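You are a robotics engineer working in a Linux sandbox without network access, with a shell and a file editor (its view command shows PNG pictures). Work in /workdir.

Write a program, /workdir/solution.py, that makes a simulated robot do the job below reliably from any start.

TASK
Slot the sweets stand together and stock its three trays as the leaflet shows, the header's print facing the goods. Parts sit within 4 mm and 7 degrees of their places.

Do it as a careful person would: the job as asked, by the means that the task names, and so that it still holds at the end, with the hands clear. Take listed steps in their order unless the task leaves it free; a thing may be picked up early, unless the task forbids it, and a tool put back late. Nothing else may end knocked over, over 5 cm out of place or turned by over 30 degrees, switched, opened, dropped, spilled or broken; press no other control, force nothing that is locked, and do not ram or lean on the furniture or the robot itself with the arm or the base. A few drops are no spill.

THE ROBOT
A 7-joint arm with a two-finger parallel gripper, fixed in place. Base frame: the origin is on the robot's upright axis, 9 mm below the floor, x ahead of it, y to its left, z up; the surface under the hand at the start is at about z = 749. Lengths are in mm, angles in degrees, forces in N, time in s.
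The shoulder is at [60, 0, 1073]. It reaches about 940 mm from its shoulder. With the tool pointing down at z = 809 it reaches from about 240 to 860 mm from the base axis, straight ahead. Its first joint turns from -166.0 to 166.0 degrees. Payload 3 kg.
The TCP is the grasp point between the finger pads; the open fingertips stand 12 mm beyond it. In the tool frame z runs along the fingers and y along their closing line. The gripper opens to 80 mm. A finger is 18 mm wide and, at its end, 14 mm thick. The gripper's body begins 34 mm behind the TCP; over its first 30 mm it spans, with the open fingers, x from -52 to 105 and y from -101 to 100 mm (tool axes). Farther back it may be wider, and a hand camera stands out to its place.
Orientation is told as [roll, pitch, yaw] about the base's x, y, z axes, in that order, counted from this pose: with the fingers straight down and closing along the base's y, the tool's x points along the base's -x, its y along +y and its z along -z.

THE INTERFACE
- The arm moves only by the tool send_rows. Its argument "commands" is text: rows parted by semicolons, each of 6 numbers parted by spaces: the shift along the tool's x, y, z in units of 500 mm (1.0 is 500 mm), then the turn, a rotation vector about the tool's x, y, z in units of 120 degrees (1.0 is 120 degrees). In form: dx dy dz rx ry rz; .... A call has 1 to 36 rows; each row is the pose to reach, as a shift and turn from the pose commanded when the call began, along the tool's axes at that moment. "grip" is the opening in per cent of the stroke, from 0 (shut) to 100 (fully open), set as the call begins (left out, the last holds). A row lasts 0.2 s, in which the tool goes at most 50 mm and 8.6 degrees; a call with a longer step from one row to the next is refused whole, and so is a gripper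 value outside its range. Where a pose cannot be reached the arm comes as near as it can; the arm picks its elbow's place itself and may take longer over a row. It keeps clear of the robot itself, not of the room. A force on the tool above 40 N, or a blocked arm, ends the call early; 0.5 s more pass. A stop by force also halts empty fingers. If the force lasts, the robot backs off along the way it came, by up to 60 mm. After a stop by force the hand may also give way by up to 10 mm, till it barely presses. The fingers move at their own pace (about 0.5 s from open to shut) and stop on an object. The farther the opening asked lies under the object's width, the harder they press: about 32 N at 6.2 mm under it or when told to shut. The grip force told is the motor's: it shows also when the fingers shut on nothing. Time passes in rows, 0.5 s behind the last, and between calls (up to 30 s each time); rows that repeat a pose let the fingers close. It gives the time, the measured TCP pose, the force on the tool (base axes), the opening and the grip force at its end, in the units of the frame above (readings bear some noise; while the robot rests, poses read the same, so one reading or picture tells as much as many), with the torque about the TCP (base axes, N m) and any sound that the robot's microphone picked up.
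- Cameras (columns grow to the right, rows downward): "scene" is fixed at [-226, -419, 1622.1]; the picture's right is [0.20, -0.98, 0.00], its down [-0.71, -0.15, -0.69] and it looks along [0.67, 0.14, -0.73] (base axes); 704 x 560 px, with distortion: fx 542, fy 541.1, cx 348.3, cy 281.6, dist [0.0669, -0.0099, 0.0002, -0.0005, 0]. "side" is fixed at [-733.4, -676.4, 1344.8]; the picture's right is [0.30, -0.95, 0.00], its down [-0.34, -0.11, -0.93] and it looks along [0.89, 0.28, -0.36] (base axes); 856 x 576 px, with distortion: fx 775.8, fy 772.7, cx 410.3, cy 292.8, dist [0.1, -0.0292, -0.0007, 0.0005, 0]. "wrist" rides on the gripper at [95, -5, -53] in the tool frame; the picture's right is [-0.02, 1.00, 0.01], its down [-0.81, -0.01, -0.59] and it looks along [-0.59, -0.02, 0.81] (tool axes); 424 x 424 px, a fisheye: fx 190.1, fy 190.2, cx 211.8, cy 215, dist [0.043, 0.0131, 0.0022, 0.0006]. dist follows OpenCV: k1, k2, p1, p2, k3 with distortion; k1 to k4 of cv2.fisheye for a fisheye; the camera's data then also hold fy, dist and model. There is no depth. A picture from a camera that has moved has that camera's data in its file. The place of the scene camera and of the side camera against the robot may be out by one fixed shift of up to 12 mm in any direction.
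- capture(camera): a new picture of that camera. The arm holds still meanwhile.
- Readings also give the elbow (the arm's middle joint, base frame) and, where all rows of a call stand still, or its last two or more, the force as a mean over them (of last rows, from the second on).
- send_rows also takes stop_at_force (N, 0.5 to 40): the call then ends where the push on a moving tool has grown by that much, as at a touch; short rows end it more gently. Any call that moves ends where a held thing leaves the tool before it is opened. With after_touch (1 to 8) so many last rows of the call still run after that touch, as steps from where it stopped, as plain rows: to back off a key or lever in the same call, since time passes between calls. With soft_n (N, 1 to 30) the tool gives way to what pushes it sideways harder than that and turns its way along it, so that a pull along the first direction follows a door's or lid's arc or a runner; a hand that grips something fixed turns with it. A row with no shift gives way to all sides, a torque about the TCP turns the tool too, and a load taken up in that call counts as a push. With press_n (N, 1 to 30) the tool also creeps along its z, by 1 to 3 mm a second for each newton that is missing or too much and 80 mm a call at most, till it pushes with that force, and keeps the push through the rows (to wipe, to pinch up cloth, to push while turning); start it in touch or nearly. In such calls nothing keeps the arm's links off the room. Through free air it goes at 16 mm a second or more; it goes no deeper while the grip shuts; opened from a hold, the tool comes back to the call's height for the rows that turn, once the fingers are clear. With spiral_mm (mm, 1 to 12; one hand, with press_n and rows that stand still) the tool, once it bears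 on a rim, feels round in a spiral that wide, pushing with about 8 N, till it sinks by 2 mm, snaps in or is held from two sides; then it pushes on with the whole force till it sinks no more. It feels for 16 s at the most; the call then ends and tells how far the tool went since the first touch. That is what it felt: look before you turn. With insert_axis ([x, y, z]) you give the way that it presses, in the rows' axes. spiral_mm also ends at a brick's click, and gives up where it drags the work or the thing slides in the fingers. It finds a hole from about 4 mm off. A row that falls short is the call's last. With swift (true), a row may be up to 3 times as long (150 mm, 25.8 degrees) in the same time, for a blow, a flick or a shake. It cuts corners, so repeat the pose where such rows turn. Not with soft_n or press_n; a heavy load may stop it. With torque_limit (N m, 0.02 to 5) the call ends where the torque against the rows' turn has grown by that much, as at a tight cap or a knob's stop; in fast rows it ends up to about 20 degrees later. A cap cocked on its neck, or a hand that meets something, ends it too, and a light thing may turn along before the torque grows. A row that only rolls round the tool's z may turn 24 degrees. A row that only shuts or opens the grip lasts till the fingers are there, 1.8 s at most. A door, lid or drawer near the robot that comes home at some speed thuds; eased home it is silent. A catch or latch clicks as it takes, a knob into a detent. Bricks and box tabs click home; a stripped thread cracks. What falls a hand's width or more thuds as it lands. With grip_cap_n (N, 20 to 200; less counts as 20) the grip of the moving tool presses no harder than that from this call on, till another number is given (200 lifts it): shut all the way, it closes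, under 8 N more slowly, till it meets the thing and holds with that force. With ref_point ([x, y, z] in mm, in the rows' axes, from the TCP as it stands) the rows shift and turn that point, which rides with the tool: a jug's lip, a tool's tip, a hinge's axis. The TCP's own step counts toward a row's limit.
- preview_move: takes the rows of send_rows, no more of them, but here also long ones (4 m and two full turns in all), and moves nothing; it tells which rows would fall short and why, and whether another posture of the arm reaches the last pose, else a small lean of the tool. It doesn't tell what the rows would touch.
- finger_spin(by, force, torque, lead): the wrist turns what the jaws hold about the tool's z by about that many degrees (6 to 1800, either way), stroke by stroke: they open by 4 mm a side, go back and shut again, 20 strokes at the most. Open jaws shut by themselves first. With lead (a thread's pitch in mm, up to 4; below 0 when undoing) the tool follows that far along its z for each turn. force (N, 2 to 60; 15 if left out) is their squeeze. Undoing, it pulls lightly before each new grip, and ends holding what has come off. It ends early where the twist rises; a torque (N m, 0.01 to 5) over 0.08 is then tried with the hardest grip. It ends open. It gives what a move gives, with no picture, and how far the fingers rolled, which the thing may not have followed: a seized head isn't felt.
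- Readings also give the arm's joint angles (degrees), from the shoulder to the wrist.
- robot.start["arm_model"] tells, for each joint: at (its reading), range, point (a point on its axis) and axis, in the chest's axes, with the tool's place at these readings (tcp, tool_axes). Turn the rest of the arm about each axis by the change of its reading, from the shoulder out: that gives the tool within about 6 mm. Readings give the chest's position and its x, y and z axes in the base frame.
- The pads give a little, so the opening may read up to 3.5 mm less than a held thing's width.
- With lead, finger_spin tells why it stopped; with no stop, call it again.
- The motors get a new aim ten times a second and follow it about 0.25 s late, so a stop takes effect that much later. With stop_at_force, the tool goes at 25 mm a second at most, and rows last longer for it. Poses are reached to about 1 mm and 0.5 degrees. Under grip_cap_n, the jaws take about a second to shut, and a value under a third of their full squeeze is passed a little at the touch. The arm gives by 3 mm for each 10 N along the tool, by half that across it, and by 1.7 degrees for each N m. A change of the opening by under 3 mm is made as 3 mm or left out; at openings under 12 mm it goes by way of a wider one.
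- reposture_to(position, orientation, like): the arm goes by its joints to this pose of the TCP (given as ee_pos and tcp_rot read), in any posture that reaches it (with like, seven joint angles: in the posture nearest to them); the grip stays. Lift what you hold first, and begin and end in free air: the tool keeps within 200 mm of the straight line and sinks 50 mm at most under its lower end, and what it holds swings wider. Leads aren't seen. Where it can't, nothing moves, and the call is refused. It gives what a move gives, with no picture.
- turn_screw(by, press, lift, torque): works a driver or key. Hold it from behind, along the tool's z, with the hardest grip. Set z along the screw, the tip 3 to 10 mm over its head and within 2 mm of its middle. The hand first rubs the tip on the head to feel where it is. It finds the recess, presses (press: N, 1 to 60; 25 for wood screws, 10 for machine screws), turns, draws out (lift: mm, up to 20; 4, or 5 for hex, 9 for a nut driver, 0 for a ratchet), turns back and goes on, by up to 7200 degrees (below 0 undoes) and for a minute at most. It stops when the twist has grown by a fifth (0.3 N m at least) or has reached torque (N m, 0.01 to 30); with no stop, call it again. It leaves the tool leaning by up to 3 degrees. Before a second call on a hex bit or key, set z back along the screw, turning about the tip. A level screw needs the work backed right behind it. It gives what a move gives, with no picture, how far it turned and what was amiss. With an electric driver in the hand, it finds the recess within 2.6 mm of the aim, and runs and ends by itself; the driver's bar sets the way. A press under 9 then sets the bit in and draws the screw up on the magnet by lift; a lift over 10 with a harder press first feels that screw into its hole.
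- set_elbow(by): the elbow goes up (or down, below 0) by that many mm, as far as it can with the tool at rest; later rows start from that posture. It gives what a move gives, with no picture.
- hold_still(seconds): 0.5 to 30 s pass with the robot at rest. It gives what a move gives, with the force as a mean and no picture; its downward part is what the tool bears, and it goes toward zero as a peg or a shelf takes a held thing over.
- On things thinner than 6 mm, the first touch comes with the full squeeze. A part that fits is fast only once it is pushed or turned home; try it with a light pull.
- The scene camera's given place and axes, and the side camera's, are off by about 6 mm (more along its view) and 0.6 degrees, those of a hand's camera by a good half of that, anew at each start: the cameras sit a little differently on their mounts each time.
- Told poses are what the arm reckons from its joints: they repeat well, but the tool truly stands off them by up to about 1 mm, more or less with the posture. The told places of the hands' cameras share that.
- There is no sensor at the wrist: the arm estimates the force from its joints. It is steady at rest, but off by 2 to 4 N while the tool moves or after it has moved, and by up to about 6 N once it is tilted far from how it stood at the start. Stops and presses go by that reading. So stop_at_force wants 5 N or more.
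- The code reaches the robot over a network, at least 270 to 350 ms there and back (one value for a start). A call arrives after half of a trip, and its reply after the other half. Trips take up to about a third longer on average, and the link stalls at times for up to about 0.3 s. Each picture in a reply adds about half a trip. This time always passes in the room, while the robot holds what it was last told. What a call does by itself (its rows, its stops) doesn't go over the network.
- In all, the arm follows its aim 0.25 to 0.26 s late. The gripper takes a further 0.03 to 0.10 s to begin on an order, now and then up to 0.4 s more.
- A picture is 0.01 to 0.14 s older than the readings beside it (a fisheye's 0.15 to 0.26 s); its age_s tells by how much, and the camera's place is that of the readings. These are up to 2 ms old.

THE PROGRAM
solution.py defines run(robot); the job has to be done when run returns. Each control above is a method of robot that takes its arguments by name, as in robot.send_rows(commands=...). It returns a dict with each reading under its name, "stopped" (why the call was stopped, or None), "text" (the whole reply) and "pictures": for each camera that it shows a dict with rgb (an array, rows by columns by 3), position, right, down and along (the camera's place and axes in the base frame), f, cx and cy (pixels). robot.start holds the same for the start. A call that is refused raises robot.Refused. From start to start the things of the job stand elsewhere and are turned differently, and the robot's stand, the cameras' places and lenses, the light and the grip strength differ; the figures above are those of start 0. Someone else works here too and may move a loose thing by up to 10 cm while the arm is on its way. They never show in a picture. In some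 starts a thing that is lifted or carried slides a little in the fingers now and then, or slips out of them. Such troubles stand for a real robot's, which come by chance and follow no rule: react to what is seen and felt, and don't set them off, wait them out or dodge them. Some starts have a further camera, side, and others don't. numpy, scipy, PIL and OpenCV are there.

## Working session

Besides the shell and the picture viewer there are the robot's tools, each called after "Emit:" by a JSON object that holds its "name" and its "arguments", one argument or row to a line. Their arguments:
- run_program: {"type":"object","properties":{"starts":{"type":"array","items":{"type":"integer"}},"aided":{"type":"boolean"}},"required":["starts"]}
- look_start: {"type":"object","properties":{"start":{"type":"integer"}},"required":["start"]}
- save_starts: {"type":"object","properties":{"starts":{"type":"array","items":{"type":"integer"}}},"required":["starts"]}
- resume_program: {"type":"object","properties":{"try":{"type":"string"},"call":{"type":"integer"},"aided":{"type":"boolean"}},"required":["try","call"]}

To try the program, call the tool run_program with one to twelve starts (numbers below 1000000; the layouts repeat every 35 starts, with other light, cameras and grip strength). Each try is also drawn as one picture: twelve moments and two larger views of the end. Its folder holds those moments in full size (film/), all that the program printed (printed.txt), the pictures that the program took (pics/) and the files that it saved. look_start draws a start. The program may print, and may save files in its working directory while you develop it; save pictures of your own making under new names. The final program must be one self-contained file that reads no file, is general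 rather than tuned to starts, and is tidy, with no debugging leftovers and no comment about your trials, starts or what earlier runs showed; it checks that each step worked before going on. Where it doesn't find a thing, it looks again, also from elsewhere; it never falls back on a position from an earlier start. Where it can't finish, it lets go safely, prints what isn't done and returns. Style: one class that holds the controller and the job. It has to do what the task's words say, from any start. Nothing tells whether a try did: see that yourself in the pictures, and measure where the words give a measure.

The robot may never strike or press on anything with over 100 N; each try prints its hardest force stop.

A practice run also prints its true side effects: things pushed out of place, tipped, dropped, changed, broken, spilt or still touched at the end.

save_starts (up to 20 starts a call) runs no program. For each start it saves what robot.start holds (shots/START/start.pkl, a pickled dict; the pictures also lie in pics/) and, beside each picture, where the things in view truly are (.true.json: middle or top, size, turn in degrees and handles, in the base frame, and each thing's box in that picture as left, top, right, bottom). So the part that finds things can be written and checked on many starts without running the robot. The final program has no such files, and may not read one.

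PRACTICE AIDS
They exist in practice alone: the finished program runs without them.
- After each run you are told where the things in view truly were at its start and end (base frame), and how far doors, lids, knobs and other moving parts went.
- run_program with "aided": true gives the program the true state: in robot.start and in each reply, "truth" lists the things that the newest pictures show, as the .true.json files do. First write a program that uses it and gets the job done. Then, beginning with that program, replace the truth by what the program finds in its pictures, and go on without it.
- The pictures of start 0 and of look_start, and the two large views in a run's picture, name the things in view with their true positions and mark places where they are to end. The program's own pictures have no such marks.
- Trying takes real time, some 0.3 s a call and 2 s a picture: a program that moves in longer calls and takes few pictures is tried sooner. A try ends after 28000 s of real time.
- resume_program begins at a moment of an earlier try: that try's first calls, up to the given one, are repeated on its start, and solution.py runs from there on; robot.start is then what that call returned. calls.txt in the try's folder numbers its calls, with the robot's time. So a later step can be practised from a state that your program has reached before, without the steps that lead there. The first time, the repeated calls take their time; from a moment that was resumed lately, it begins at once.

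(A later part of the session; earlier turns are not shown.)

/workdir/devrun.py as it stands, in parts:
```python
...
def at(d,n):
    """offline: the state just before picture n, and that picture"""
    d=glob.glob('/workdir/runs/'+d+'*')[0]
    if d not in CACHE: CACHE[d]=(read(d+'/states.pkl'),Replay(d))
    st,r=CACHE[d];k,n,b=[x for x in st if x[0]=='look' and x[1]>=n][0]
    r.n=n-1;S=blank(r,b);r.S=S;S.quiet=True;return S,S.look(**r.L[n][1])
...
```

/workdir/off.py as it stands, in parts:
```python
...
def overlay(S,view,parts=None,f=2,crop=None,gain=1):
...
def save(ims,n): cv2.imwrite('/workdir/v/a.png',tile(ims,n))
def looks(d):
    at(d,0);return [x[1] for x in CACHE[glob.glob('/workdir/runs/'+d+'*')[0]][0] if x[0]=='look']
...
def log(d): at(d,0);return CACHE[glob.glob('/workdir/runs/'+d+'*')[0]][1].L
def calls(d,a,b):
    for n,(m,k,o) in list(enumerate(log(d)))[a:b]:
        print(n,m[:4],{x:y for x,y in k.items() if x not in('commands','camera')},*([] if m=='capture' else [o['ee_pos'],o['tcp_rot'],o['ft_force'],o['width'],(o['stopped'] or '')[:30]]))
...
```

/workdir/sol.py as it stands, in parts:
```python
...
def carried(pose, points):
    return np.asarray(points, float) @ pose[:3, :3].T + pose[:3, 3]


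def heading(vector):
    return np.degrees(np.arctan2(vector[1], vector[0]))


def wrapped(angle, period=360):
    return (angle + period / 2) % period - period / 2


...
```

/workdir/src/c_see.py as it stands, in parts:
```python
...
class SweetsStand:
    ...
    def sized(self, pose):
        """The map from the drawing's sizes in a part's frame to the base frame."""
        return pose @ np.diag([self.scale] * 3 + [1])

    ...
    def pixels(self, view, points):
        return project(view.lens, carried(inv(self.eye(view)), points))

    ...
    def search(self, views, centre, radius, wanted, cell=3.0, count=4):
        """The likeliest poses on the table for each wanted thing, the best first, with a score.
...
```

```bash
cd /workdir && sed -n 236,460p src/f_handle.py
```

```text
            print("   sits", part.name, np.round([f[0] for f in fits], 2), error.round(1), (tilt(part.pose[:3, 2]) @ self.base.pose[:3, :3]).round(1)[:2])
            highest = abs(error[2]) + abs(part.pose[2, :2]) @ part.shape.size[:2] / 2
            if quality < 0.55 or norm(error[:2]) > 7 or highest > 3.5 or norm(tilt(part.pose[:3, 2])) > 5:
                part.seat = None
            else:
                part.pose = fits[0][1]

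    def inspect(self):
        """Looks at the stand from above each of its sides and checks all that is in it."""
        views = []
        for y in SIDES:
            target = carried(self.sized(self.base.pose), [20, 0.8 * y, 90])
            twist = self.stance(shift(*target - self.base.pose[:3, 3]) @ self.base.pose @ FINGERS_DOWN)[5]
            views.append(self.look_from(self.vantage(target, 270, np.clip(twist, -90, 180))))
        self.fit_stand(views)
        self.fit([[self.base]], views, ON_TABLE, (3, 2, 2))
        self.check_seats(self.stand()[1:], views)
        for part in self.stand():
            if part.shape is HEADER and self.print_side(views, part) < -0.3:
                part.pose, part.seat = part.pose @ turn(180 * Z), None

    def set_down(self, plan):
        """Puts the held part on the table."""
        def over(height):
            return shift(z=plan.rise + height) @ plan.goal @ plan.twin @ inv(self.held.pose) @ self.tool

        self.travel(over(20))
        self.sight_held(self.look())
        self.slide(over(15), over(-3), step=2, stop_at_force=8)
        self.release(plan.release)
        plan.part.pose = plan.goal @ plan.twin

    def free_spots(self, part):
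        """Upright poses on the table with room round them, well away from the leaflet, from the
        stand and from all that lies behind the stand."""
        def ground(parts):
            return np.vstack([carried(self.sized(p.pose), skin(p.shape.boxes, 15)) - self.shoulder for p in parts])[:, :2]

        grid = np.array([radius * turn(bearing * Z)[:2, 0]
                         for radius in range(380, 720, 20) for bearing in range(-120, 120, 2)])
        grid = grid[self.area.find_simplex(self.shoulder[:2] + grid) >= 0]
        tall = np.vstack([factor * ground([self.base, self.leaflet]) for factor in (1, 1.3, 1.6)])
        room = np.minimum(cKDTree(ground(p for p in self.parts if p is not part)).query(grid)[0],
                          cKDTree(tall).query(grid)[0] - 80).clip(None, part.shape.size.max() / 2 + 90)
        grid += self.shoulder[:2]
        order = np.argsort(norm(grid - part.pose[:2, 3], axis=1) / 30 - room)
        return [shift(*grid[k], self.table) @ turn(yaw * Z) for k in order[:12:4] for yaw in range(0, 180, 30)]

    def move_aside(self, part, goal=None):
        """Stands a part on a free spot, and on one from which it can be taken to its goal, if given.
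        What lies so that the hand cannot stand it up is first laid down another way round."""
        spots = self.free_spots(part)
        stages = [(spot, goal) for spot in spots]
        if not upright(part.pose):
            fall = max((pose @ turn(a * Z) for pose, _ in falls(part.shape) for a in (0, 180)),
                       key=lambda pose: pose[2, :3] @ part.pose[2, :3])
            stages += [(spot @ turn(a * Z) @ self.scaled(fall), spot @ turn(heading(fall[:2, 1]) * Z - 90 * Z))
                       for spot in spots for a in (0, 180)]
        for spot, after in stages:
            if (after is None or self.plan(part, after, spot)) and (plan := self.plan(part, spot)):
                self.pick(plan)
                self.set_down(plan)
                return True
        return False

    def effort(self, group, change):
        """What it would cost to put up the stand if the rack were moved."""
        known, total = self.parts, 0
        moved = [new_part(part.name, change @ part.pose) for part in group]
        self.parts = [part for part in known if part not in group] + moved
        for name, seat in self.open_frame():
            plans = [] if name in LOOSE or total > HOPELESS else self.plans(name, seat)
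            total += 0 if name in LOOSE else plans[0].cost if plans else HOPELESS
            self.parts.remove(plans[0].part if plans else self.spare(name)[0])
            self.parts.append(new_part(name, self.base.pose @ seat, seat))
        self.parts = known
        return total

    def draw_rack(self):
        """Draws the rack by one of its parts, if a part in it is hard to reach. It stays near its place."""
        group = self.group_of(self.rack)
        centre = shift(*self.rack_place[:3, 3])
        inward = heading(self.shoulder - centre[:3, 3])
        plans = [plan for part in group[1:] if (plan := self.plan(part, part.pose))]
        bound, best = self.effort(group, np.eye(4)) - 22, None
        print("   effort", round(bound + 22))
        for (pull, aside), angle in itertools.product(
                [(0, 0), (20, 0), (38, 0), (38, 45), (38, -45)], (0, -11, 11, -22, 22)):
            change = (shift(*pull * turn((inward + aside) * Z)[:3, 0]) @ about(centre, turn(angle * Z))
                      @ self.rack_place @ inv(self.rack.pose))
            cost = pull / 8 + abs(angle) / 4
            if plans and cost + 20 < bound and not any(
                    self.clash(new_part(part.name, change @ part.pose), other, -8)
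                    for part in group for other in self.parts if other not in group):
                cost += self.effort(group, change)
                if cost < bound:
                    bound, best = cost, change
        if best is not None:
            print("   draw", amount(inv(centre) @ best @ centre).round(), round(bound))
            plan = min(plans, key=lambda plan: plan.cost)
            self.pick(plan)
            poses = [best @ part.pose for part in group]
            self.feel(shift(z=2) @ best @ self.tool)
            self.release(plan.opening)
            for part, pose in zip(group, poses):
                part.pose = pose
        return best is not None

    # --------------------------------------------------------------------------------- the job

    def list_steps(self):
        """The leaflet's steps; each has the names and seats of the parts that it adds."""
        self.steps = [[("side board", self.offset(0, y, SLOT_FLOOR)) for y in SIDES[::-1]]]
        self.steps += [[(tier.tray, self.offset(tier.x, 0, SLOT_FLOOR + tier.z))] for tier in TIERS]
        self.steps += [[("header", self.offset(POST, 0, SLOT_FLOOR + 130))]]
        self.steps += [[(name, self.offset(tier.x, y, SLOT_FLOOR + tier.z + POCKET_FLOOR))
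                        for name, y in zip(stock, tier.pockets)] for tier, stock in zip(TIERS, self.stock)]

    def open_steps(self):
        steps = [[(name, seat) for name, seat in step if not any(part.seat is seat for part in self.parts)]
                 for step in self.steps]
        return [step for step in steps if step]

    def open_frame(self):
        """The open seats of the stand's own parts."""
        return [(name, seat) for step in self.open_steps() for name, seat in step if name not in GOODS]

    def spare(self, name):
        return [part for part in self.parts if part.name == name and part.seat is None]

    def plans(self, name, seat):
        """The ways to fill a seat, the best first."""
        plans = [plan for part in self.spare(name) if (plan := self.plan(part, self.base.pose @ seat))]
        return sorted(plans, key=lambda plan: plan.cost)

    def clear_surroundings(self):
        """Moves those goods away that the hand could not get at once the stand is up."""
        coming = [new_part(name, self.base.pose @ seat) for name, seat in self.open_frame()]
        for part in [part for part in self.parts if coming and part.name in GOODS]:
            if part not in self.moved_aside and norm((part.pose - self.base.pose)[:2, 3]) < 400:
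                known, self.parts = self.parts, [self.leaflet, *self.stand(), *coming]
                plan = self.plan(part, part.pose)
                self.parts = known
                if (plan is None or plan.cost > 26) and self.move_aside(part):
                    self.moved_aside.append(part)

    def add_part(self, step):
        """Puts in one of the parts of a step, or makes it possible to."""
        for name, seat in step:
            for plan in self.plans(name, seat)[:1]:
                plan.seat = seat
                self.pick(plan)
                self.slide(shift(z=25) @ self.tool, step=6)
                self.insert(plan)
                return
        for name, seat in step:
            if any(self.move_aside(part, self.base.pose @ seat) for part in self.spare(name) if name in LOOSE):
                return
        if step[0][0] not in LOOSE and self.draw_rack():
            return
        wanted = [part for name, _ in step for part in self.spare(name)]
        beside = [(norm((part.pose - other.pose)[:2, 3]) - other.shape.size[1] / 2, part)
                  for other in wanted for name in set(LOOSE) for part in self.spare(name) if part not in wanted]
        if not any(far < 130 and self.move_aside(part) for far, part in sorted(beside, key=lambda one: one[0])):
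            raise Setback(f"cannot get hold of the {step[0][0]}")

    def recover(self):
        """Finds things again after a setback, and puts down what the hand still holds."""
        place = self.tool[:3, 3]
        self.slide(shift(z=25) @ self.tool, step=4)
        self.take_stock(place)
        if self.held and self.task.seat is None:
            self.set_down(self.task)
        elif self.held and self.held.name in LOOSE and self.task.start[2, 3] < self.table + 3:
            self.put_back()
        elif self.held:
            self.insert(self.task)

    def put_back(self):
        plan = self.task
        plan.goal, plan.release, plan.rise = plan.start @ inv(plan.twin), plan.opening, 0
        self.set_down(plan)

    def advance(self):
        """Does the next piece of the job."""
        if not self.steps:
            self.survey()
        if len(self.group_of(self.rack)) == 4:
            self.draw_rack()
        self.clear_surroundings()
        self.add_part(self.open_steps()[0])

    def build(self):
        """Goes on till all is in its place, or till many tries in a row have brought nothing."""
        most, tries, work = 0, 0, self.advance
        while (self.open_steps() or not self.steps) and tries < 10:
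            try:
                work()
                work = self.advance
            except (Setback, self.robot.Refused) as setback:
                print(f"Setback: {setback}")
                work = self.recover if self.steps else self.advance
            most, tries = (len(self.stand()), 0) if len(self.stand()) > most else (most, tries + 1)

    def leave(self):
        """Empties the hand and takes it clear of the work."""
        for work in (lambda: self.held and self.put_back(),
                     lambda: self.held and self.release(self.task.opening),
                     lambda: self.travel(self.rest_pose())):
            with contextlib.suppress(Setback, self.robot.Refused):
                work()

    def run(self):
        try:
            self.build()
        finally:
            self.leave()
            left = [name for step in self.open_steps() for name, _ in step] if self.steps else ["everything"]
            print("Not done: " + ", ".join(left) if left else "The stand is built and stocked.")


def run(robot):
    SweetsStand(robot).run()
```

```bash
cd /workdir && cat fin.py && cat off.py && cat devrun.py && cat stub_full.py && cat rep.sh && ls runs | tail -15 && ls runs/022_*16* | head -30
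```

```text
import glob,re,sys
for a in sys.argv[1:]:
  for d in sorted(glob.glob('runs/%s*/out.txt'%a)):
    S=[l for l in open(d) if l.startswith('   sits')];R=[]
    for l in S:
        g=[[float(x) for x in s.split()] for s in re.findall(r'\[([^\]]*)\]',l)];R.append((l.split()[1][:3],g[1][0],g[1][1],g[2][0]))
    F=R[-20:]
    print(d[5:-8],'lean',' '.join('%.1f'%r[3] for r in R if r[0]=='sid'),'|',' '.join('%s %.1f'%(r[0],r[2]) for r in F if r[0] in('hea','bro')),'goods %.1f'%max((r[1]**2+r[2]**2)**.5 for r in F if r[0] not in('hea','bro')))
from devrun import *
from common import tile,truth
def overlay(S,view,parts=None,f=2,crop=None,gain=1):
    im=cv2.resize(np.asarray(view.lens['rgb'])[...,::-1],None,fx=f,fy=f,interpolation=cv2.INTER_CUBIC)
    im=np.clip(im*float(gain),0,255).astype(np.uint8)
    for p in (S.parts if parts is None else parts):
        P,_=S.edges(view,p,S.parts)
        for x,y in np.round((S.pixels(view,P)+.5)*f-.5).astype(int): im[y,x]=(0,255,0) if p is not S.held else (255,255,0)
    if crop: im=im[crop[1]*f:crop[3]*f,crop[0]*f:crop[2]*f].copy()
    cv2.putText(im,str(view.n),(0,15),0,.6,(0,255,255),2)
    return im
def save(ims,n): cv2.imwrite('/workdir/v/a.png',tile(ims,n))
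def looks(d):
    at(d,0);return [x[1] for x in CACHE[glob.glob('/workdir/runs/'+d+'*')[0]][0] if x[0]=='look']
def peaks(S,v,part,a,b,w,th=6):
    """edge positions along a line a..b in the part's frame, averaged over +-w"""
    a,b=np.array(a,float),np.array(b,float);n=int(norm(b-a)*20);L=np.linspace(a,b,n);P=L[None]+np.linspace(-1,1,9)[:,None,None]*np.array(w)
    p=sample(v.rgb,S.pixels(v,carried(S.sized(part.pose),P)),cv2.INTER_CUBIC).mean(0)
    from scipy.ndimage import gaussian_filter1d as G;from scipy.signal import find_peaks
    g=norm(G(p,3,axis=0,order=1),axis=1)*20;k=find_peaks(g,height=th*3,distance=14)[0];ax=abs(b-a).argmax()
    return L[k,ax].round(2).tolist()
def zoom(d,n,f=5,w=55):
    S,v=at(d,n);c=S.pixels(v,S.held.pose[None,:3,3])[0].astype(int).clip(w,424-w)
    return overlay(S,v,f=f,crop=(c[0]-w,c[1]-w,c[0]+w,c[1]+w),gain=1.2)
def why(S,p,pose,sel=lambda w:True,play=6):
    R=S.relief(1,p);how=HANDLING[p.shape]
    for w in how.holds:
        for a in list(how.twins)[:2]:
            if not sel(w): continue
            T=pose@turn(a*Z)@S.offset(*w.place)@w.pose;P=S.bulk(T,max(12.5,w.width*S.scale+play))
            c,r=(P[:,:2]+ROOM+.5).astype(int).T;o=R.heights[r,c]-P[:,2]+S.table+1;k=o.argmax()
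            print('     ',a,show(w.pose@FINGERS_DOWN)[2:],'strain %.1f'%S.strain(T),S.stance(T).round()[[0,3,4,5]],'lift %.1f'%o[k],carried(inv(T),P[k]).round())
def track(d,names=('board','tray')):
    """changes of the true places during an aided run"""
    L=read(glob.glob('/workdir/runs/'+d+'*')[0]+'/log.pkl');seen=set()
    for n,(m,k,o) in enumerate(L):
        for t in o.get('truth') or []:
            key=(t['name'],tuple(t['centre']),t['yaw'],t['tilt'],tuple(t['foot_top_z']))
            if key not in seen and any(x in t['name'] for x in names):
                seen.add(key)
                if n>30: print(n,*key)
def log(d): at(d,0);return CACHE[glob.glob('/workdir/runs/'+d+'*')[0]][1].L
def calls(d,a,b):
    for n,(m,k,o) in list(enumerate(log(d)))[a:b]:
        print(n,m[:4],{x:y for x,y in k.items() if x not in('commands','camera')},*([] if m=='capture' else [o['ee_pos'],o['tcp_rot'],o['ft_force'],o['width'],(o['stopped'] or '')[:30]]))
def true(d,n,name): return [(t['centre'],t['yaw'],t['tilt']) for t in log(d)[n][2].get('truth',[]) if name in t['name']]
"""dev harness: logs the calls, traces the fits, keeps checkpoints"""
import sys,pickle,time,traceback,copy,glob,os
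sys.path.insert(0,'/workdir')
import numpy as np,cv2,sol
np.set_printoptions(suppress=True)
from sol import *
import warnings;warnings.filterwarnings('ignore',message='Gimbal')
def show(T): return np.r_[T[:3,3],Rotation.from_matrix(T[:3,:3]).as_euler('xyz',degrees=True)].round(1).tolist()
def strip(r):
    r=dict(r)
    if r.get('pictures'): r['pictures']={k:{**v,'rgb':cv2.imencode('.png',np.asarray(v['rgb']))[1]} for k,v in r['pictures'].items()}
    return r
def dress(r):
    r=dict(r)
    if r.get('pictures'): r['pictures']={k:{**v,'rgb':cv2.imdecode(v['rgb'],1)} for k,v in r['pictures'].items()}
    return r
class Log:
    def __init__(s,r): s.r=r;s.start=r.start;s.Refused=r.Refused;s.f=open('log.pkl','wb');s.n=0;pickle.dump(('start',{},strip(r.start)),s.f)
    def __getattr__(s,m):
        def call(**k):
            o=getattr(s.r,m)(**k);s.n+=1;pickle.dump((m,k,strip(o)),s.f);s.f.flush()
            if m!='capture' and (o['stopped'] and k.get('stop_at_force')!=10 or 'out of reach' in o['text'] or 'sound' in o['text'] or 'spiral_mm' in k):
                print('  !%d'%s.n,o['ft_force'],[l.replace('the force on the tool changed by as much as was asked','F').split('; the commanded')[0] for l in o['text'].split('\n') if l.split(':')[0] not in KNOWN])
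            return o
        return call
KNOWN={'t','ee_pos','tcp_rot','ft_force','ft_torque','width','finger_force','joint angles','elbow','chest position','chest axes',"joints allow a turn about the tool's z of"}
def read(f):
    L=[];f=open(f,'rb')
    try:
        while 1:L.append(pickle.load(f))
    except (EOFError,pickle.UnpicklingError): return L
class End(BaseException):pass
class Replay:
    class Refused(Exception):pass
    def __init__(s,d,n=0): s.L=read(d+'/log.pkl');s.start=dress(s.L[0][2]);s.n=n
    def __getattr__(s,m):
        def call(**k):
            s.n+=1
            if s.n>=len(s.L): raise End
            if m=='capture':
                while s.L[s.n][0]!=m: s.S.reading=s.L[s.n][2];s.n+=1
            elif s.L[s.n][0]=='capture': s.n-=1;return s.S.reading
            return dress(s.L[s.n][2])
        return call
ALL=dict(SHAPES,base=BASE,rack=RACK,leaflet=LEAFLET)
class P(pickle.Pickler):
    def persistent_id(s,o):
        for k,v in ALL.items():
            if o is v: return k
        for k,v in enumerate(TIERS):
            if o is v: return k
class U(pickle.Unpickler):
    def persistent_load(s,k): return TIERS[k] if isinstance(k,int) else ALL[k]
import io
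def freeze(o): b=io.BytesIO();P(b).dump(o);return b.getvalue()
def thaw(b): return U(io.BytesIO(b)).load()
class Dev(SweetsStand):
    quiet=True;store=None
    def state(s): return freeze({k:({a:b for a,b in v.items() if a!='pictures'} if k=='reading' else v) for k,v in s.__dict__.items() if k not in('robot','store')})
    def look(s,*a,**k):
        v=super().look(*a,**k);v.n=s.robot.n
        if s.store: pickle.dump(('look',v.n,s.state()),s.store);s.store.flush()
        return v
    def mark(s,name):
        print('== %s @%d t=%.0f cpu=%.0f'%(name,s.robot.n,s.reading['t'],time.process_time()))
        if s.store: pickle.dump(('mark',s.robot.n,s.state()),s.store);s.store.flush()
    def survey(s):
        super().survey();s.quiet=False;s.mark('surveyed')
    def add_part(s,step):
        s.mark(step[0][0]);super().add_part(step)
    def pick(s,p):
        T=p.part.pose@p.hold
        print('   plan',p.part.name,'cost %.1f open %d/%d rise %.1f'%(p.cost,p.opening-p.width,p.release-p.width,p.rise),show(p.hold@FINGERS_DOWN),s.stance(T).round().tolist());super().pick(p)
    def sight_held(s,v):
        g=s.grip;super().sight_held(v)
        if s.grip is not g: print('   SLID',v.n,amount(s.grip@inv(g)).round(1).tolist())
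    def move_aside(s,p,*a):
        o=super().move_aside(p,*a);print('ASIDE',p.name,o);return o
    def unwind(s): print('UNWIND',s.reading['joint angles']);super().unwind()
    def strays(s,*a):
        g=super().strays(*a)
        if g: print('GONE',[(x[0].name,x[0].pose[:2,3].round().tolist()) for x in g],s.robot.n)
        return g
    def find_loose(s,*a):
        n=len(s.parts);o=super().find_loose(*a)
        if s.area: print('FOUND',o,[(p.name,show(p.pose)) for p in s.parts[n:]])
        return o
    def fit(s,groups,views,*a,**k):
        old=[g[0].pose for g in groups];q=super().fit(groups,views,*a,**k)
        if not s.quiet and sys._getframe(1).f_code.co_name in('fit_stand','sight','pick') and (min(q)<.7 or norm((old[0]-groups[0][0].pose)[:3,3])>1.5):
            print('   fit',sys._getframe(1).f_code.co_name,[v.n for v in views][-3:],'; '.join('%s q%.2f %s'%(g[0].name,x,amount(inv(o)@g[0].pose).round(1).tolist()) for g,o,x in zip(groups,old,q)))
        return q
def blank(robot,st):
    S=Dev.__new__(Dev);S.__init__(Record(start=pickle.load(open('/workdir/shots/0/start.pkl','rb'))));S.__dict__.update(thaw(st));S.robot=robot
    if S.rack and S.rack_place is None: S.rack_place=S.rack.pose
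    return S
def at(d,n):
    """offline: the state just before picture n, and that picture"""
    d=glob.glob('/workdir/runs/'+d+'*')[0]
    if d not in CACHE: CACHE[d]=(read(d+'/states.pkl'),Replay(d))
    st,r=CACHE[d];k,n,b=[x for x in st if x[0]=='look' and x[1]>=n][0]
    r.n=n-1;S=blank(r,b);r.S=S;S.quiet=True;return S,S.look(**r.L[n][1])
CACHE={}
def begin(robot,resume=None):
    r=Log(robot)
    if resume:
        S=blank(r,[x for x in read('/workdir/runs/%s/states.pkl'%resume[0]) if x[0]=='mark' and x[1]==resume[1]][0][2])
        if 'ee_pos' in robot.start: S.reading=robot.start
    else: S=Dev(r)
    S.store=open('states.pkl','wb');return S
import sys; sys.path.insert(0,'/workdir')
from devrun import *
def run(robot):
    S=begin(robot)
    sys.stdout=open('out.txt','w',buffering=1)
    try:
        S.run();S.mark('END')
    except Exception: print('FAILED',traceback.format_exc()[-900:])
# brief report of a batch
for d in runs/$1_start*; do echo "## $d steps $(grep -c '^== ' $d/out.txt) misses $(grep -c 'gate.*False' $d/out.txt) $(grep -E "= END|Not done|stocked" $d/out.txt)"
grep -E "Setback|GONE|FOUND .*\[.+\]|ends|leant|ASIDE|draw|Error|Refused|sound|reach$2" $d/out.txt | cut -c1-170 | uniq -c | head -${3:-14}; done
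019_start14
019_start15
019_start8
020_start13
021_start14
022_start16
022_start17
022_start18
022_start19
022_start20
022_start21
022_start22
022_start23
022_start24
022_start25
calls.txt
film
film.png
log.pkl
out.txt
pics
printed.txt
solution.py
states.pkl
```

```bash
cd /workdir && python3 fin.py 022
```

```text
022_start16 lean 1.3 -0.2 1.5 | hea 0.7 goods 1.8
022_start17 lean 1.5 -0.5 1.8 | hea 2.7 goods 2.9
022_start18 lean -0.2 -1.2 0.1 | hea 1.8 goods 2.9
022_start19 lean -0.1 -0.5 0.0 | hea 2.5 goods 2.1
022_start20 lean 0.1 -0.3 0.3 | hea 2.5 goods 3.0
022_start21 lean 0.9 1.1 -0.6 | hea 4.8 goods 3.5
022_start22 lean 1.8 1.8 -0.0 | hea 0.8 goods 2.0
022_start23 lean 0.2 -1.0 0.2 | hea 3.7 goods 4.3
022_start24 lean -0.1 -1.4 -0.0 | hea 5.0 goods 3.6
022_start25 lean 0.4 -1.4 0.6 | hea 2.8 goods 3.0
```

```bash
cd /workdir && cat > t1.py <<'E'
from off import *
import sys
for d in sys.argv[1:]:
    L=log(d); S,v=at(d,looks(d)[-1]); B=S.base.pose
    T={}
    for n,(m,k,o) in enumerate(L):
        if o.get('truth') and n>len(L)-12:
            last=o['truth']
            for t in last: T[(t['name'],tuple(np.round(np.array(t['centre'])[:2]/8)))]=t
    print(d,'scale %.3f table %.1f'%(S.scale,S.table))
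    for t in T.values():
        c=carried(inv(B),t['centre'])
        p=min([p for p in S.parts if p.seat is not None and p.name[:4] in t['name']],key=lambda p:norm(p.seat[:2,3]-c[:2]),default=None)
        if p: print('  ',t['name'],(c-p.seat[:3,3])[:2].round(1),'yaw %.1f'%wrapped(t['yaw']-heading(B[:3,0]),90),'tilt',t['tilt'], 'mine',(carried(inv(B),p.pose[:3,3])-p.seat[:3,3])[:2].round(1))
print(last[0])
E
python3 t1.py 022_start24 022_start21; grep sits runs/022_start24/out.txt | grep -v -E "pack|tube"
```

```text
022_start24 scale 0.981 table 743.1
   side board [-0.1  3. ] yaw -0.5 tilt 2 mine [-0.7  0.9]
   side board [0.3 2.5] yaw -0.5 tilt 2 mine [-0.9  1.3]
   white stand tray [0.2 0.3] yaw 0.5 tilt 0 mine [-0.3  0.4]
   mint gum pack [-0.3  0.5] yaw -0.5 tilt 0 mine [-0.7  0.4]
   mint gum pack [-0.9  0.8] yaw 0.5 tilt 0 mine [-1.1  1.3]
   lemon drop pack [ 0.5 -1.1] yaw 0.5 tilt 0 mine [0.4 0.1]
   cherry drop pack [-0.5  0.8] yaw 0.5 tilt 0 mine [-0.5  1.3]
   cherry drop pack [-0.2  0.5] yaw 0.5 tilt 0 mine [-0.4  0.8]
   black stand tray [0.7 1.2] yaw -0.5 tilt 0 mine [0.  1.8]
   hazelnut tube [1.1 2. ] yaw 39.5 tilt 0 mine [-0.1  1.8]
   peanut tube [0.4 1.4] yaw -29.5 tilt 0 mine [0.3 1.7]
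   raisin tube [0.2 0.3] yaw -16.5 tilt 0 mine [0.1 0.6]
   peanut tube [0.2 1.4] yaw 31.5 tilt 0 mine [0.4 1.3]
   hazelnut tube [0.  1.7] yaw 0.5 tilt 0 mine [-0.2  1.3]
   brown stand tray [1.  3.5] yaw -0.5 tilt 0 mine [0.1 3.2]
   rose delight pack [0.2 3.9] yaw -2.5 tilt 0 mine [-0.1  3.2]
022_start21 scale 0.960 table 748.5
   side board [-0.5  1.2] yaw 0.4 tilt 2 mine [-0.7  1.1]
   side board [-0.3  1.9] yaw 0.4 tilt 2 mine [-0.6  1.2]
   white stand tray [-0.1 -0.7] yaw 0.4 tilt 0 mine [-1.3  0.5]
   mint gum pack [-0.4 -1.4] yaw -0.6 tilt 0 mine [-0.5  1.4]
   mint gum pack [-0.2 -0.2] yaw -0.6 tilt 0 mine [-0.4  1.2]
   lemon drop pack [-0.4 -1.6] yaw 0.4 tilt 0 mine [-0.9  0.9]
   cherry drop pack [-0.9 -0.9] yaw -0.6 tilt 0 mine [-1.4  0.3]
   cherry drop pack [-1.7  0.6] yaw -0.6 tilt 0 mine [-1.7  1.7]
   black stand tray [-0.   0.8] yaw -0.6 tilt 0 mine [-0.8  2. ]
   hazelnut tube [-0.2  1.2] yaw -7.6 tilt 0 mine [-0.5  2.5]
   peanut tube [-1.2 -0.1] yaw 20.4 tilt 0 mine [-1.2  1.8]
   raisin tube [-0.   0.8] yaw 14.4 tilt 0 mine [-0.2  2.3]
   peanut tube [-0.1  1. ] yaw -25.6 tilt 0 mine [0.1 2.8]
   hazelnut tube [-0.9  0.6] yaw -21.6 tilt 0 mine [-1.6  2.4]
   brown stand tray [-0.2  1.3] yaw 0.4 tilt 0 mine [-0.3  3.1]
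   rose delight pack [0.2 0.2] yaw -0.6 tilt 0 mine [-1.5  2.9]
{'name': 'side board', 'centre': [494.0, 25.0, 839.0], 'size': [6.0, 173.0, 173.0], 'yaw': 105.0, 'tilt': 2, 'foot_top_z': [752.0, 925.0]}
   sits side board [1.04 0.68 0.94 0.68] [ 0.  -0.3  0. ] [-0.1 -0. ]
   sits side board [0.99 0.53 0.86 0.64] [-0.3  0.3  0. ] [-1.4 -0. ]
   sits side board [1.03 0.64 0.93 0.64] [0. 0. 0.] [-0. -0.]
   sits white tray [1.08 0.98 0.98 0.98] [0.2 0.8 0. ] [0. 0.]
   sits white tray [1.08 0.98 0.98 0.98] [0.3 0.5 0. ] [0. 0.]
   sits black tray [1.06 0.96 0.96 0.96] [-0.3 -0.2  0. ] [0. 0.]
   sits white tray [1.08 0.98 0.98 0.98] [0.2 0.4 0. ] [0.  0.1]
   sits brown tray [1.02 0.92 0.92 0.65] [-0.1 -0.3  0. ] [-0. -0.]
   sits black tray [1.07 0.97 0.97 0.97] [-0.5 -0.2  0. ] [0. 0.]
   sits header [1.01 0.52 0.36 0.48] [-0.1 -1.4 -0. ] [0.  0.2]
   sits white tray [1.09 0.99 0.99 0.97] [ 0.2  0.2 -0. ] [0.  0.1]
   sits brown tray [1.02 0.92 0.91 0.58] [-0.2 -0.6 -0. ] [-0. -0.]
   sits black tray [1.06 0.96 0.96 0.96] [-0.6 -0.5 -0. ] [0. 0.]
   sits header [0.94 0.34 0.43 0.43] [-0.1  5.  -0. ] [0.  0.5]
```

```bash
cd /workdir && cat > t1.py <<'E'
from off import *
import sys,re
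for d in sys.argv[1:]:
    L=log(d); S,v=at(d,looks(d)[-1]); B=S.base.pose
    marks=[(int(re.search(r'@(\d+)',l).group(1)),l.split()[1]) for l in open('runs/%s/out.txt'%d) if l.startswith('== ')]
    h=[n for n,x in marks if x=='header'][-1]
    print(d,[m for m in marks if m[0]>=h]);old=None;out=[]
    for n,(m,k,o) in enumerate(L):
        if n>h and o.get('truth'):
            b=[t for t in o['truth'] if 'brown' in t['name']]
            w=[t for t in o['truth'] if 'white' in t['name']]
            if b and w:
                c=(round(carried(inv(B),b[0]['centre'])[1],1),round(carried(inv(B),w[0]['centre'])[1],1))
                if c!=old: out.append('%d:%s/%s'%(n,*c))
                old=c
    print('   ',' '.join(out))
E
python3 t1.py 022_start24 022_start21 022_start23 022_start17 022_start25
```

```text
022_start24 [(169, 'header'), (195, 'mint'), (211, 'mint'), (228, 'mint'), (244, 'mint'), (260, 'mint'), (271, 'mint'), (287, 'hazelnut'), (304, 'peanut'), (320, 'raisin'), (336, 'peanut'), (354, 'hazelnut'), (375, 'hazelnut'), (389, 'hazelnut'), (403, 'hazelnut'), (419, 'rose'), (450, 'pistachio'), (466, 'pistachio'), (482, 'rose'), (504, 'pistachio'), (511, 'pistachio'), (518, 'pistachio'), (525, 'pistachio'), (532, 'pistachio'), (533, 'END')]
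    170:-0.9/-0.1 186:-1.7/-0.9 188:-1.7/-0.1 224:-1.7/-0.9 226:-1.4/-0.1 242:-1.4/-0.6 258:-0.5/-0.6 443:0.4/-0.6 447:-0.5/-0.6 463:0.4/-0.6 464:1.7/0.3 480:2.6/0.3 499:3.5/0.3
022_start21 [(168, 'header'), (196, 'mint'), (213, 'mint'), (230, 'lemon'), (246, 'cherry'), (265, 'cherry'), (281, 'hazelnut'), (298, 'peanut'), (315, 'raisin'), (336, 'raisin'), (354, 'raisin'), (375, 'raisin'), (389, 'raisin'), (405, 'hazelnut'), (417, 'hazelnut'), (437, 'rose'), (454, 'pistachio'), (472, 'pistachio'), (494, 'pistachio'), (512, 'pistachio'), (525, 'pistachio'), (538, 'pistachio'), (552, 'pistachio'), (574, 'END')]
    169:-1.1/-0.2 182:-0.1/-0.2 186:1.1/-0.2 187:1.1/0.1 211:0.8/-0.2 244:0.6/-0.4 280:0.3/-0.7 314:1.3/-0.7 435:0.3/-0.7 470:2.3/-0.7 567:1.3/-0.7
022_start23 [(180, 'header'), (241, 'mint'), (258, 'mint'), (274, 'lemon'), (291, 'cherry'), (308, 'cherry'), (318, 'cherry'), (334, 'hazelnut'), (351, 'peanut'), (368, 'raisin'), (384, 'peanut'), (402, 'hazelnut'), (421, 'rose'), (437, 'pistachio'), (457, 'pistachio'), (473, 'rose'), (492, 'cherry'), (501, 'cherry'), (534, 'END')]
    181:0.7/0.3 194:0.7/1.3 196:-0.5/0.3 199:-1.5/0.3 200:-0.5/0.3 202:-0.3/0.5 205:-1.2/0.5 209:-0.0/0.5 211:0.2/0.7 212:-0.8/0.7 213:-0.8/-0.2 214:-2.0/-0.2 215:-0.8/0.7 217:-2.0/-0.2 218:-1.8/-0.2 220:-0.6/0.0 221:-1.8/0.0 222:-1.5/0.0 223:-1.8/0.0 226:-1.5/0.2 227:-0.3/0.2 229:-1.5/0.2 230:-0.6/0.2 232:-1.5/0.2 235:0.6/0.2 236:-0.3/0.2 272:-0.6/1.2 289:0.4/1.0 306:0.2/0.7 332:-0.0/0.7 469:0.9/0.7 471:3.1/1.7 525:3.1/0.7
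022_start17 [(155, 'header'), (181, 'mint'), (197, 'mint'), (214, 'lemon'), (230, 'cherry'), (248, 'cherry'), (268, 'hazelnut'), (284, 'peanut'), (300, 'raisin'), (316, 'peanut'), (333, 'hazelnut'), (349, 'rose'), (377, 'pistachio'), (400, 'pistachio'), (419, 'rose'), (439, 'END')]
    156:-2.3/-0.9 172:-3.2/-0.9 174:-2.3/-0.9 212:-2.7/-0.5 228:-2.3/-0.0 246:-1.8/-0.5 247:-2.2/-0.9 398:-1.3/-0.9 433:-0.0/0.4
022_start25 [(157, 'header'), (195, 'mint'), (211, 'mint'), (228, 'mint'), (244, 'mint'), (262, 'mint'), (272, 'mint'), (289, 'hazelnut'), (307, 'peanut'), (327, 'raisin'), (344, 'peanut'), (362, 'hazelnut'), (378, 'rose'), (394, 'pistachio'), (410, 'pistachio'), (420, 'pistachio'), (436, 'rose'), (446, 'rose'), (472, 'END')]
    158:-2.2/-1.2 172:-3.2/-2.2 174:-4.2/-2.2 176:-3.2/-2.2 184:-5.1/-2.2 186:-5.1/-3.2 188:-4.1/-2.1 209:-3.1/-2.1 242:-3.2/-2.2 259:-3.2/-3.2 286:-3.2/-2.2 391:-2.2/-2.2 408:-0.3/-1.2 433:-1.3/-1.2 434:-0.3/-1.2
```

```bash
cd /workdir && cat > t1.py <<'E'
from off import *
calls('022_start24',458,467);calls('022_start23',465,473)
E
python3 t1.py; grep -A7 -E "== pistachio pack @(450|457)" runs/022_start24/out.txt runs/022_start23/out.txt -h | cut -c1-200; grep -h "plan.* pack" runs/022*/out.txt | grep -E "rose|pist" | cut -c1-120 | head -24
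```

```text
458 capt {}
459 send {} [510.1, 396.6, 1005.0] [0.1, -7.9, 30.3] [0.3, 0.1, 0.3] 49.1 
460 send {'stop_at_force': 9} [510.3, 396.6, 932.3] [0.1, -7.9, 30.3] [-1.2, 0.3, 0.1] 49.1 
461 capt {}
462 send {'stop_at_force': 9.0} [510.5, 395.4, 925.0] [0.1, -7.9, 30.3] [-0.9, -0.3, 1.1] 49.1 
463 send {'stop_at_force': 10} [510.3, 395.7, 923.3] [0.2, -7.9, 30.3] [-0.9, 0.8, 4.0] 49.1 
464 send {'grip': np.float64(73.83601842786558)} [510.5, 395.4, 923.2] [0.4, -7.9, 30.3] [-0.8, -0.5, 4.7] 58.7 
465 send {} [510.5, 396.0, 966.6] [0.2, -7.9, 30.3] [-1.5, 1.1, 0.6] 59.0 
466 capt {}
465 capt {}
466 send {} [519.7, 167.8, 933.0] [-0.5, -7.9, -166.9] [-1.8, -0.3, 1.1] 47.4 
467 send {'stop_at_force': 9} [519.6, 167.9, 916.8] [0.0, -7.9, -167.0] [-0.1, -0.5, 0.3] 47.4 
468 capt {}
469 send {'stop_at_force': 9.0} [519.4, 167.0, 909.0] [-0.4, -8.4, -166.9] [1.2, -0.1, 1.1] 47.4 
470 send {'stop_at_force': 10} [519.7, 166.8, 907.9] [-0.1, -8.3, -167.0] [-0.8, -0.7, 5.0] 47.4 
471 send {'grip': np.float64(72.07354773018957)} [520.0, 167.1, 907.6] [0.2, -8.2, -167.0] [-2.1, 1.9, 5.9] 57.3 
472 send {} [519.8, 166.4, 950.9] [-0.4, -8.3, -166.9] [0.6, 0.4, 1.5] 57.3 
== pistachio pack @450 t=1154 cpu=180
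   plan pistachio pack cost 22.1 open 18/10 rise 10.5 [0.0, 0.0, 77.5, 0.0, -8.0, 0.0] [485.0, 8.0, -252.0, 8.0, 2.0, 108.0]
   width 49.1 49.1 19.3
   SLID 458 [-0.1, 0.1, -0.9, 0.0, -0.2, -0.0]
   gate [0 0] [0. 0.] True [ 0.2 -0.2 -4. ] 1.1
   off [ 0.2 -0.4 10.   0.1 -0.2 -0.2] [-0.9, 0.8, 4.0]
   sits pistachio pack [1.06 0.62 0.98 0.63] [-0.3 -0.9  0. ] [ 0.  -0.1]
== pistachio pack @466 t=1193 cpu=183
--
== pistachio pack @457 t=1086 cpu=117
   plan pistachio pack cost 25.1 open 18/10 rise 10.7 [0.0, 0.0, 75.4, 0.0, -8.0, 180.0] [347.0, -21.0, -265.0, -2.0, 8.0, 197.0]
   width 47.4 47.7 17.8
   SLID 465 [-0.2, 1.3, -1.0, -0.1, -0.4, 0.0]
   gate [0 0] [0. 0.] True [ 0.8 -0.3 -3.6] 1.1
   off [ 0.3  1.6 10.6 -0.  -0.  -0. ] [-0.8, -0.7, 5.0]
   sits pistachio pack [1.01 0.41 0.96 0.57] [0.3 2.8 0. ] [-0.3 -0.1]
== rose pack @473 t=1120 cpu=120
   plan rose pack cost 14.7 open 18/10 rise 0.0 [0.0, 0.0, 57.4, 0.0, -25.0, -90.0] [821.0, 58.0, -278.0, 8.0, -24.0, 18
   plan rose pack cost 13.4 open 17/10 rise 0.0 [0.0, 0.0, 57.7, 0.0, -35.0, 0.0] [581.0, 14.0, -278.0, 9.0, 34.0, 166.0
   plan pistachio pack cost 23.4 open 17/10 rise 10.6 [0.0, 0.0, 74.3, 0.0, -8.0, 0.0] [379.0, 31.0, -261.0, 8.0, 0.0, 9
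   plan pistachio pack cost 23.4 open 17/10 rise 10.6 [0.0, 0.0, 74.3, 0.0, -8.0, 0.0] [384.0, 56.0, -261.0, 8.0, -0.0, 
   plan rose pack cost 21.6 open 17/10 rise 10.6 [0.0, 0.0, 74.3, 0.0, -8.0, 180.0] [643.0, 40.0, -261.0, -6.0, -5.0, -5
   plan rose pack cost 13.9 open 18/10 rise 0.0 [0.0, 0.0, 58.2, 0.0, -35.0, 0.0] [633.0, -19.0, -282.0, 32.0, 13.0, 112
   plan pistachio pack cost 21.8 open 18/10 rise 10.5 [0.0, 0.0, 74.8, 0.0, -8.0, 0.0] [780.0, -13.0, -265.0, 8.0, -2.0,
   plan pistachio pack cost 21.7 open 18/10 rise 10.5 [0.0, 0.0, 74.8, 0.0, -8.0, 0.0] [595.0, 16.0, -265.0, 7.0, -4.0, 
   plan rose pack cost 22.7 open 18/10 rise 10.6 [0.0, 0.0, 74.8, 0.0, -8.0, 0.0] [453.0, 3.0, -265.0, 7.0, -4.0, 64.0]
   plan rose pack cost 11.4 open 18/10 rise 0.0 [-6.6, 0.0, 56.9, 0.0, 46.0, 180.0] [614.0, 2.0, -280.0, 40.0, 23.0, -60
   plan rose pack cost 11.3 open 18/10 rise 0.0 [-6.6, 0.0, 56.9, 0.0, 46.0, 180.0] [615.0, 2.0, -280.0, 40.0, 23.0, -60
   plan rose pack cost 11.4 open 18/10 rise 0.0 [-6.6, 0.0, 56.9, 0.0, 46.0, 180.0] [611.0, 3.0, -280.0, 40.0, 23.0, -60
   plan pistachio pack cost 21.9 open 18/10 rise 10.5 [0.0, 0.0, 73.7, 0.0, -8.0, 180.0] [602.0, -24.0, -263.0, -2.0, -8
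   plan pistachio pack cost 23.0 open 18/10 rise 10.7 [0.0, 0.0, 73.7, 0.0, -8.0, 0.0] [396.0, -23.0, -263.0, 5.0, 6.0, 
   plan rose pack cost 31.4 open 18/10 rise 10.6 [0.0, 0.0, 74.6, 0.0, -16.0, 0.0] [497.0, -10.0, -263.0, 16.0, -3.0, 80
   plan rose pack cost 14.5 open 17/10 rise 0.0 [0.0, 0.0, 57.8, 0.0, -35.0, 0.0] [619.0, 33.0, -279.0, 35.0, -0.0, 90.0
   plan pistachio pack cost 21.4 open 17/10 rise 10.6 [0.0, 0.0, 74.5, 0.0, -8.0, 0.0] [713.0, 0.0, -262.0, 8.0, -0.0, 8
   plan pistachio pack cost 21.7 open 17/10 rise 10.6 [0.0, 0.0, 74.5, 0.0, -8.0, 0.0] [581.0, 12.0, -262.0, 8.0, 2.0, 1
   plan rose pack cost 20.9 open 17/10 rise 10.5 [0.0, 0.0, 74.5, 0.0, -8.0, 180.0] [724.0, 24.0, -262.0, -5.0, -6.0, -3
   plan rose pack cost 13.6 open 18/10 rise 0.0 [0.0, 0.0, 59.9, 0.0, -35.0, 0.0] [439.0, 6.0, -276.0, 28.0, 22.0, 128.0
   plan pistachio pack cost 21.4 open 18/10 rise 10.6 [0.0, 0.0, 76.5, 0.0, -8.0, 180.0] [641.0, 19.0, -260.0, -6.0, -5.
   plan pistachio pack cost 27.0 open 18/10 rise 10.6 [0.0, 0.0, 76.5, 0.0, -8.0, 180.0] [311.0, 37.0, -260.0, -3.0, 7.0
   plan rose pack cost 22.1 open 18/10 rise 10.5 [0.0, 0.0, 76.5, 0.0, -8.0, 0.0] [481.0, 39.0, -260.0, 5.0, -6.0, 36.0]
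   plan pistachio pack cost 6.9 open 18/10 rise 0.0 [0.0, 0.0, 58.3, 0.0, 16.0, 0.0] [288.0, 32.0, -266.0, 4.0, 15.0, -1
```

```bash
cd /workdir && for d in runs/022_start{16,18,23,25,20}; do echo $d; awk '/== header/{f=1} /== mint/{f=0} f' $d/out.txt | grep -E "gate|plan|off|SLID" | cut -c1-110; done
```

```text
runs/022_start16
   plan header cost 5.5 open 18/10 rise 0.0 [0.0, 28.2, 85.4, 0.0, 0.0, 90.0] [791.0, 81.0, -246.0, -0.0, 0.0,
   gate [122   0] [0. 0.] True [ 0.2  0.2 -4.8] 1.3
   gate [-122    0] [0. 0.] True [ 0.7 -0.1 -4.6] 2.6
   gate [122  25] [0. 0.] False [ 1.1  0.4 -1.5] 8.7
   SLID 185 [-0.0, 0.2, 1.2, 0.2, -1.2, 0.0]
   gate [122  25] [0. 0.] False [ 0.9 -0.1 -1.3] 4.5
   gate [122  25] [-0.7  0.7] False [ 0.3  0.  -1.7] 3.1
   gate [122  25] [ 0.1 -1.4] False [ 0.7  0.9 -1.6] 1.9
   gate [122  25] [1.1 1.4] False [ 0.9 -0.2 -1.5] 5.0
   gate [122  25] [-2.  -0.3] False [ 0.   0.5 -1.7] 4.0
   gate [122  25] [ 1.9 -1.2] False [ 1.1 -0.9 -2. ] 4.5
   gate [122  25] [-0.6  2.4] False [ 0.5  0.6 -1.9] 3.7
   gate [122  25] [-1.2 -2.3] False [-0.4  0.4 -1.9] 2.9
   gate [122  25] [2.7 1. ] False [ 1.4 -0.3 -1.9] 5.6
   gate [122  25] [-2.8  1.1] False [-0.1  0.1 -2. ] 3.2
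   gate [122  25] [ 1.3 -2.9] False [ 0.3  0.7 -2.1] 4.2
   gate [122  25] [1.  3.2] False [ 1.1 -0.  -2.4] 3.3
   gate [122  25] [-3.  -1.7] False [-0.1  0.9 -2.1] 4.9
   gate [122  25] [ 3.5 -0.8] False [ 1.9 -1.1 -2.5] 2.7
   gate [122  25] [-2.2  3.1] False [-0.  -1.  -2.1] 2.5
   gate [122  25] [-0.5 -3.8] False [ 0.6 -0.4 -1.9] 3.5
   gate [122  25] [3.1 2.6] False [ 2.3 -0.7 -2. ] 3.7
   gate [122  25] [-4.1  0.2] True [-0.7 -0.3 -2.8] 4.2
   gate [122  25] [ 3. -3.] True [ 1.1  1.3 -2.9] stop
   gate [122  25] [-0.2  4.4] True [ 0.7 -0.1 -2.9] 3.7
   gate [122   0] [0. 0.] True [ 0.6  0.2 -5.1] -0.6
   gate [-122    0] [0. 0.] True [-0.2  1.3 -5.6] 1.9
   gate [122  25] [0. 0.] True [ 0.5 -1.1 -7.6] 0.1
   SLID 260 [-0.0, -0.0, 0.8, 0.1, -2.3, -0.0]
   gate [-122   25] [0. 0.] True [ 0.6 -0.2 -5. ] -0.2
   off [ 0.3 -0.  -2.   0.1 -0.2 -0.1] [-1.7, -0.3, 4.3]
runs/022_start18
   plan header cost 3.6 open 18/10 rise 0.0 [0.0, -27.9, 84.7, 0.0, 0.0, -90.0] [742.0, 35.0, -248.0, -0.0, 0.
   SLID 191 [-0.1, 0.5, 0.8, -0.0, -1.0, 0.1]
   gate [122   0] [0. 0.] True [-0.4 -0.8 -5.3] 1.4
   gate [-122    0] [0. 0.] True [-2.2 -1.  -5.4] 3.8
   gate [122  25] [0. 0.] False [-1.4  0.2 -2.5] 7.6
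   SLID 198 [-0.0, -0.0, 0.0, 0.0, -2.9, 0.0]
   gate [122  25] [0. 0.] False [-1.  -0.4  0. ] 8.2
   gate [122  25] [-0.7  0.7] False [-1.1 -2.5 -0.5] 5.7
   gate [122  25] [ 0.1 -1.4] False [-1.5 -1.4 -0.7] 6.1
   gate [122  25] [1.1 1.4] False [-1.3 -1.5 -1. ] 6.9
   gate [122  25] [-2.  -0.3] False [-1.8 -1.9 -1.4] 6.0
   gate [122  25] [ 1.9 -1.2] False [ 0.3 -0.5 -1.2] 3.2
   gate [122  25] [-0.6  2.4] False [-1.3 -1.5 -1.7] 5.5
   gate [122  25] [-1.2 -2.3] False [-1.1 -1.6 -1.3] 4.2
   gate [122  25] [2.7 1. ] False [ 0.2 -1.2 -1.6] 4.1
   gate [122  25] [-2.8  1.1] False [-1.2 -1.2 -1.8] 4.5
   gate [122  25] [ 1.3 -2.9] True [ 0.2 -1.9 -3. ] 5.0
   gate [-122   25] [0. 0.] True [-0.6 -0.3 -4.9] 4.6
   off [ 0.6  0.4  0.6  0.3 -0.1  0.1] [-2.3, -2.0, 1.2]
runs/022_start23
   plan header cost 4.5 open 18/10 rise 0.0 [0.0, 0.0, 86.7, 0.0, 0.0, -90.0] [770.0, 32.0, -249.0, 1.0, 1.0, 
   plan header cost 4.4 open 18/10 rise 0.0 [0.0, 0.0, 86.7, 0.0, 0.0, -90.0] [769.0, 32.0, -249.0, 0.0, 0.0, 
   SLID 188 [-0.0, 1.5, 1.9, 0.2, -0.9, 0.1]
   gate [122   0] [0. 0.] True [ 0.1 -0.8 -4.8] 0.7
   gate [-122    0] [0. 0.] True [ 0.1 -0.1 -5.6] 1.1
   gate [122  25] [0. 0.] False [ 0.3 -2.5 -2.4] 4.6
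   gate [122  25] [0. 0.] False [-0.7 -0.5 -0.6] 4.6
   gate [122  25] [-0.7  0.7] False [-0.6  0.2 -0.3] stop
   gate [122  25] [ 0.1 -1.4] False [-0.6 -0.5 -0.2] 4.9
   gate [122  25] [1.1 1.4] False [-0.6  0.4 -0.6] 6.4
   gate [122  25] [-2.  -0.3] False [-2.   0.6 -2.5] 1.4
   gate [122  25] [ 1.9 -1.2] False [ 0.3 -0.4 -0.9] 4.8
   gate [122  25] [-0.6  2.4] False [-0.2 -0.9 -1.1] 3.9
   gate [122  25] [-1.2 -2.3] False [-1.1 -0.  -2.6] 4.5
   gate [122  25] [2.7 1. ] False [ 0.1 -0.7 -1.4] 4.6
   gate [122  25] [-2.8  1.1] False [-0.6 -1.5 -2.3] 2.7
   gate [122  25] [ 1.3 -2.9] False [ 1.  -2.2 -1.7] 2.6
   gate [122  25] [1.  3.2] True [ 1.1 -0.7 -3.2] 0.8
   gate [-122   25] [0. 0.] True [ 0.8 -0.4 -5. ] 0.7
   off [-0.1  3.2 -1.3  0.2 -0.2 -0.2] [-0.2, -0.7, 6.0]
runs/022_start25
   plan header cost 3.6 open 18/10 rise 0.0 [0.0, -29.8, 90.3, 0.0, 0.0, -90.0] [724.0, 39.0, -238.0, -0.0, 0.
   SLID 166 [-0.1, 1.5, 2.7, 0.0, 0.4, 0.2]
   gate [122   0] [0. 0.] True [ 1.3  0.4 -5.1] 0.5
   SLID 171 [0.0, 0.2, -2.5, -0.0, 0.2, -0.0]
   gate [-122    0] [0. 0.] True [ 0.4 -0.  -3.4] 2.3
   SLID 173 [-0.1, -0.2, 1.9, 0.0, -2.8, -0.1]
   gate [122  25] [0. 0.] True [ 0.  -2.1 -4. ] 3.7
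   SLID 175 [-0.2, -0.0, 1.1, 0.0, -2.5, -0.0]
   gate [122  25] [0. 0.] True [ 0.5  0.6 -6.5] 1.2
   gate [-122   25] [0. 0.] False [ 1.5 -1.1  1.2] stop
   gate [-122   25] [0. 0.] False [1.7 0.2 2.3] stop
   SLID 183 [0.1, 0.0, -0.5, -0.0, -3.5, -0.0]
   gate [122  25] [-0.7  0.7] True [-0.3  0.1 -4.5] 2.9
   SLID 185 [-0.2, 0.1, 0.7, 0.0, -3.1, 0.0]
   gate [122  25] [ 0.1 -1.4] True [ 0.7 -1.3 -5.5] 2.3
   gate [-122   25] [-0.7  0.7] True [ 0.3 -0.8 -6.3] 2.9
   off [-0.4 -0.6 -3.4  0.1  0.1  0. ] [1.8, 0.5, 2.4]
runs/022_start20
   plan header cost 5.7 open 18/10 rise 0.0 [0.0, 0.0, 88.1, 0.0, 0.0, -90.0] [790.0, 84.0, -243.0, -0.0, 0.0,
   SLID 165 [-0.1, -0.6, -4.0, -0.1, 0.0, -0.0]
   gate [122   0] [0. 0.] True [ 0.2  0.3 -4.8] 3.2
   gate [-122    0] [0. 0.] True [ 1.2 -0.6 -5.6] 2.3
   gate [122  25] [0. 0.] True [ 0.4  0.  -4.6] 2.7
   gate [-122   25] [0. 0.] True [ 0.5 -0.3 -5.2] 2.5
   off [ 1.8  2.3  4.   0.8 -0.1  0.1] [-3.2, -1.9, 15.1]
```

```bash
cd /workdir && cat > t1.py <<'E'
from off import *
ims=[]
for d,ns in [('022_start16',(183,191,203)),('022_start18',(196,202,214)),('022_start23',(203,211,225))]:
  for n in ns:
    S,v=at(d,n);h=S.held
    ends=carried(S.sized(h.pose),[[0,122,20],[0,-122,20]]);far=ends[np.argmax(norm(ends-S.eye(v)[:3,3],axis=1))]
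    c=S.pixels(v,far[None])[0].astype(int);w=24
    im=overlay(S,v,parts=[],f=8,crop=(c[0]-w,c[1]-w,c[0]+w,c[1]+w),gain=1.3);ims.append(im)
save(ims,3)
S,v=at('022_start16',191);cv2.imwrite('v/b.png',overlay(S,v))
E
python3 t1.py
```

```text
(no output)
```

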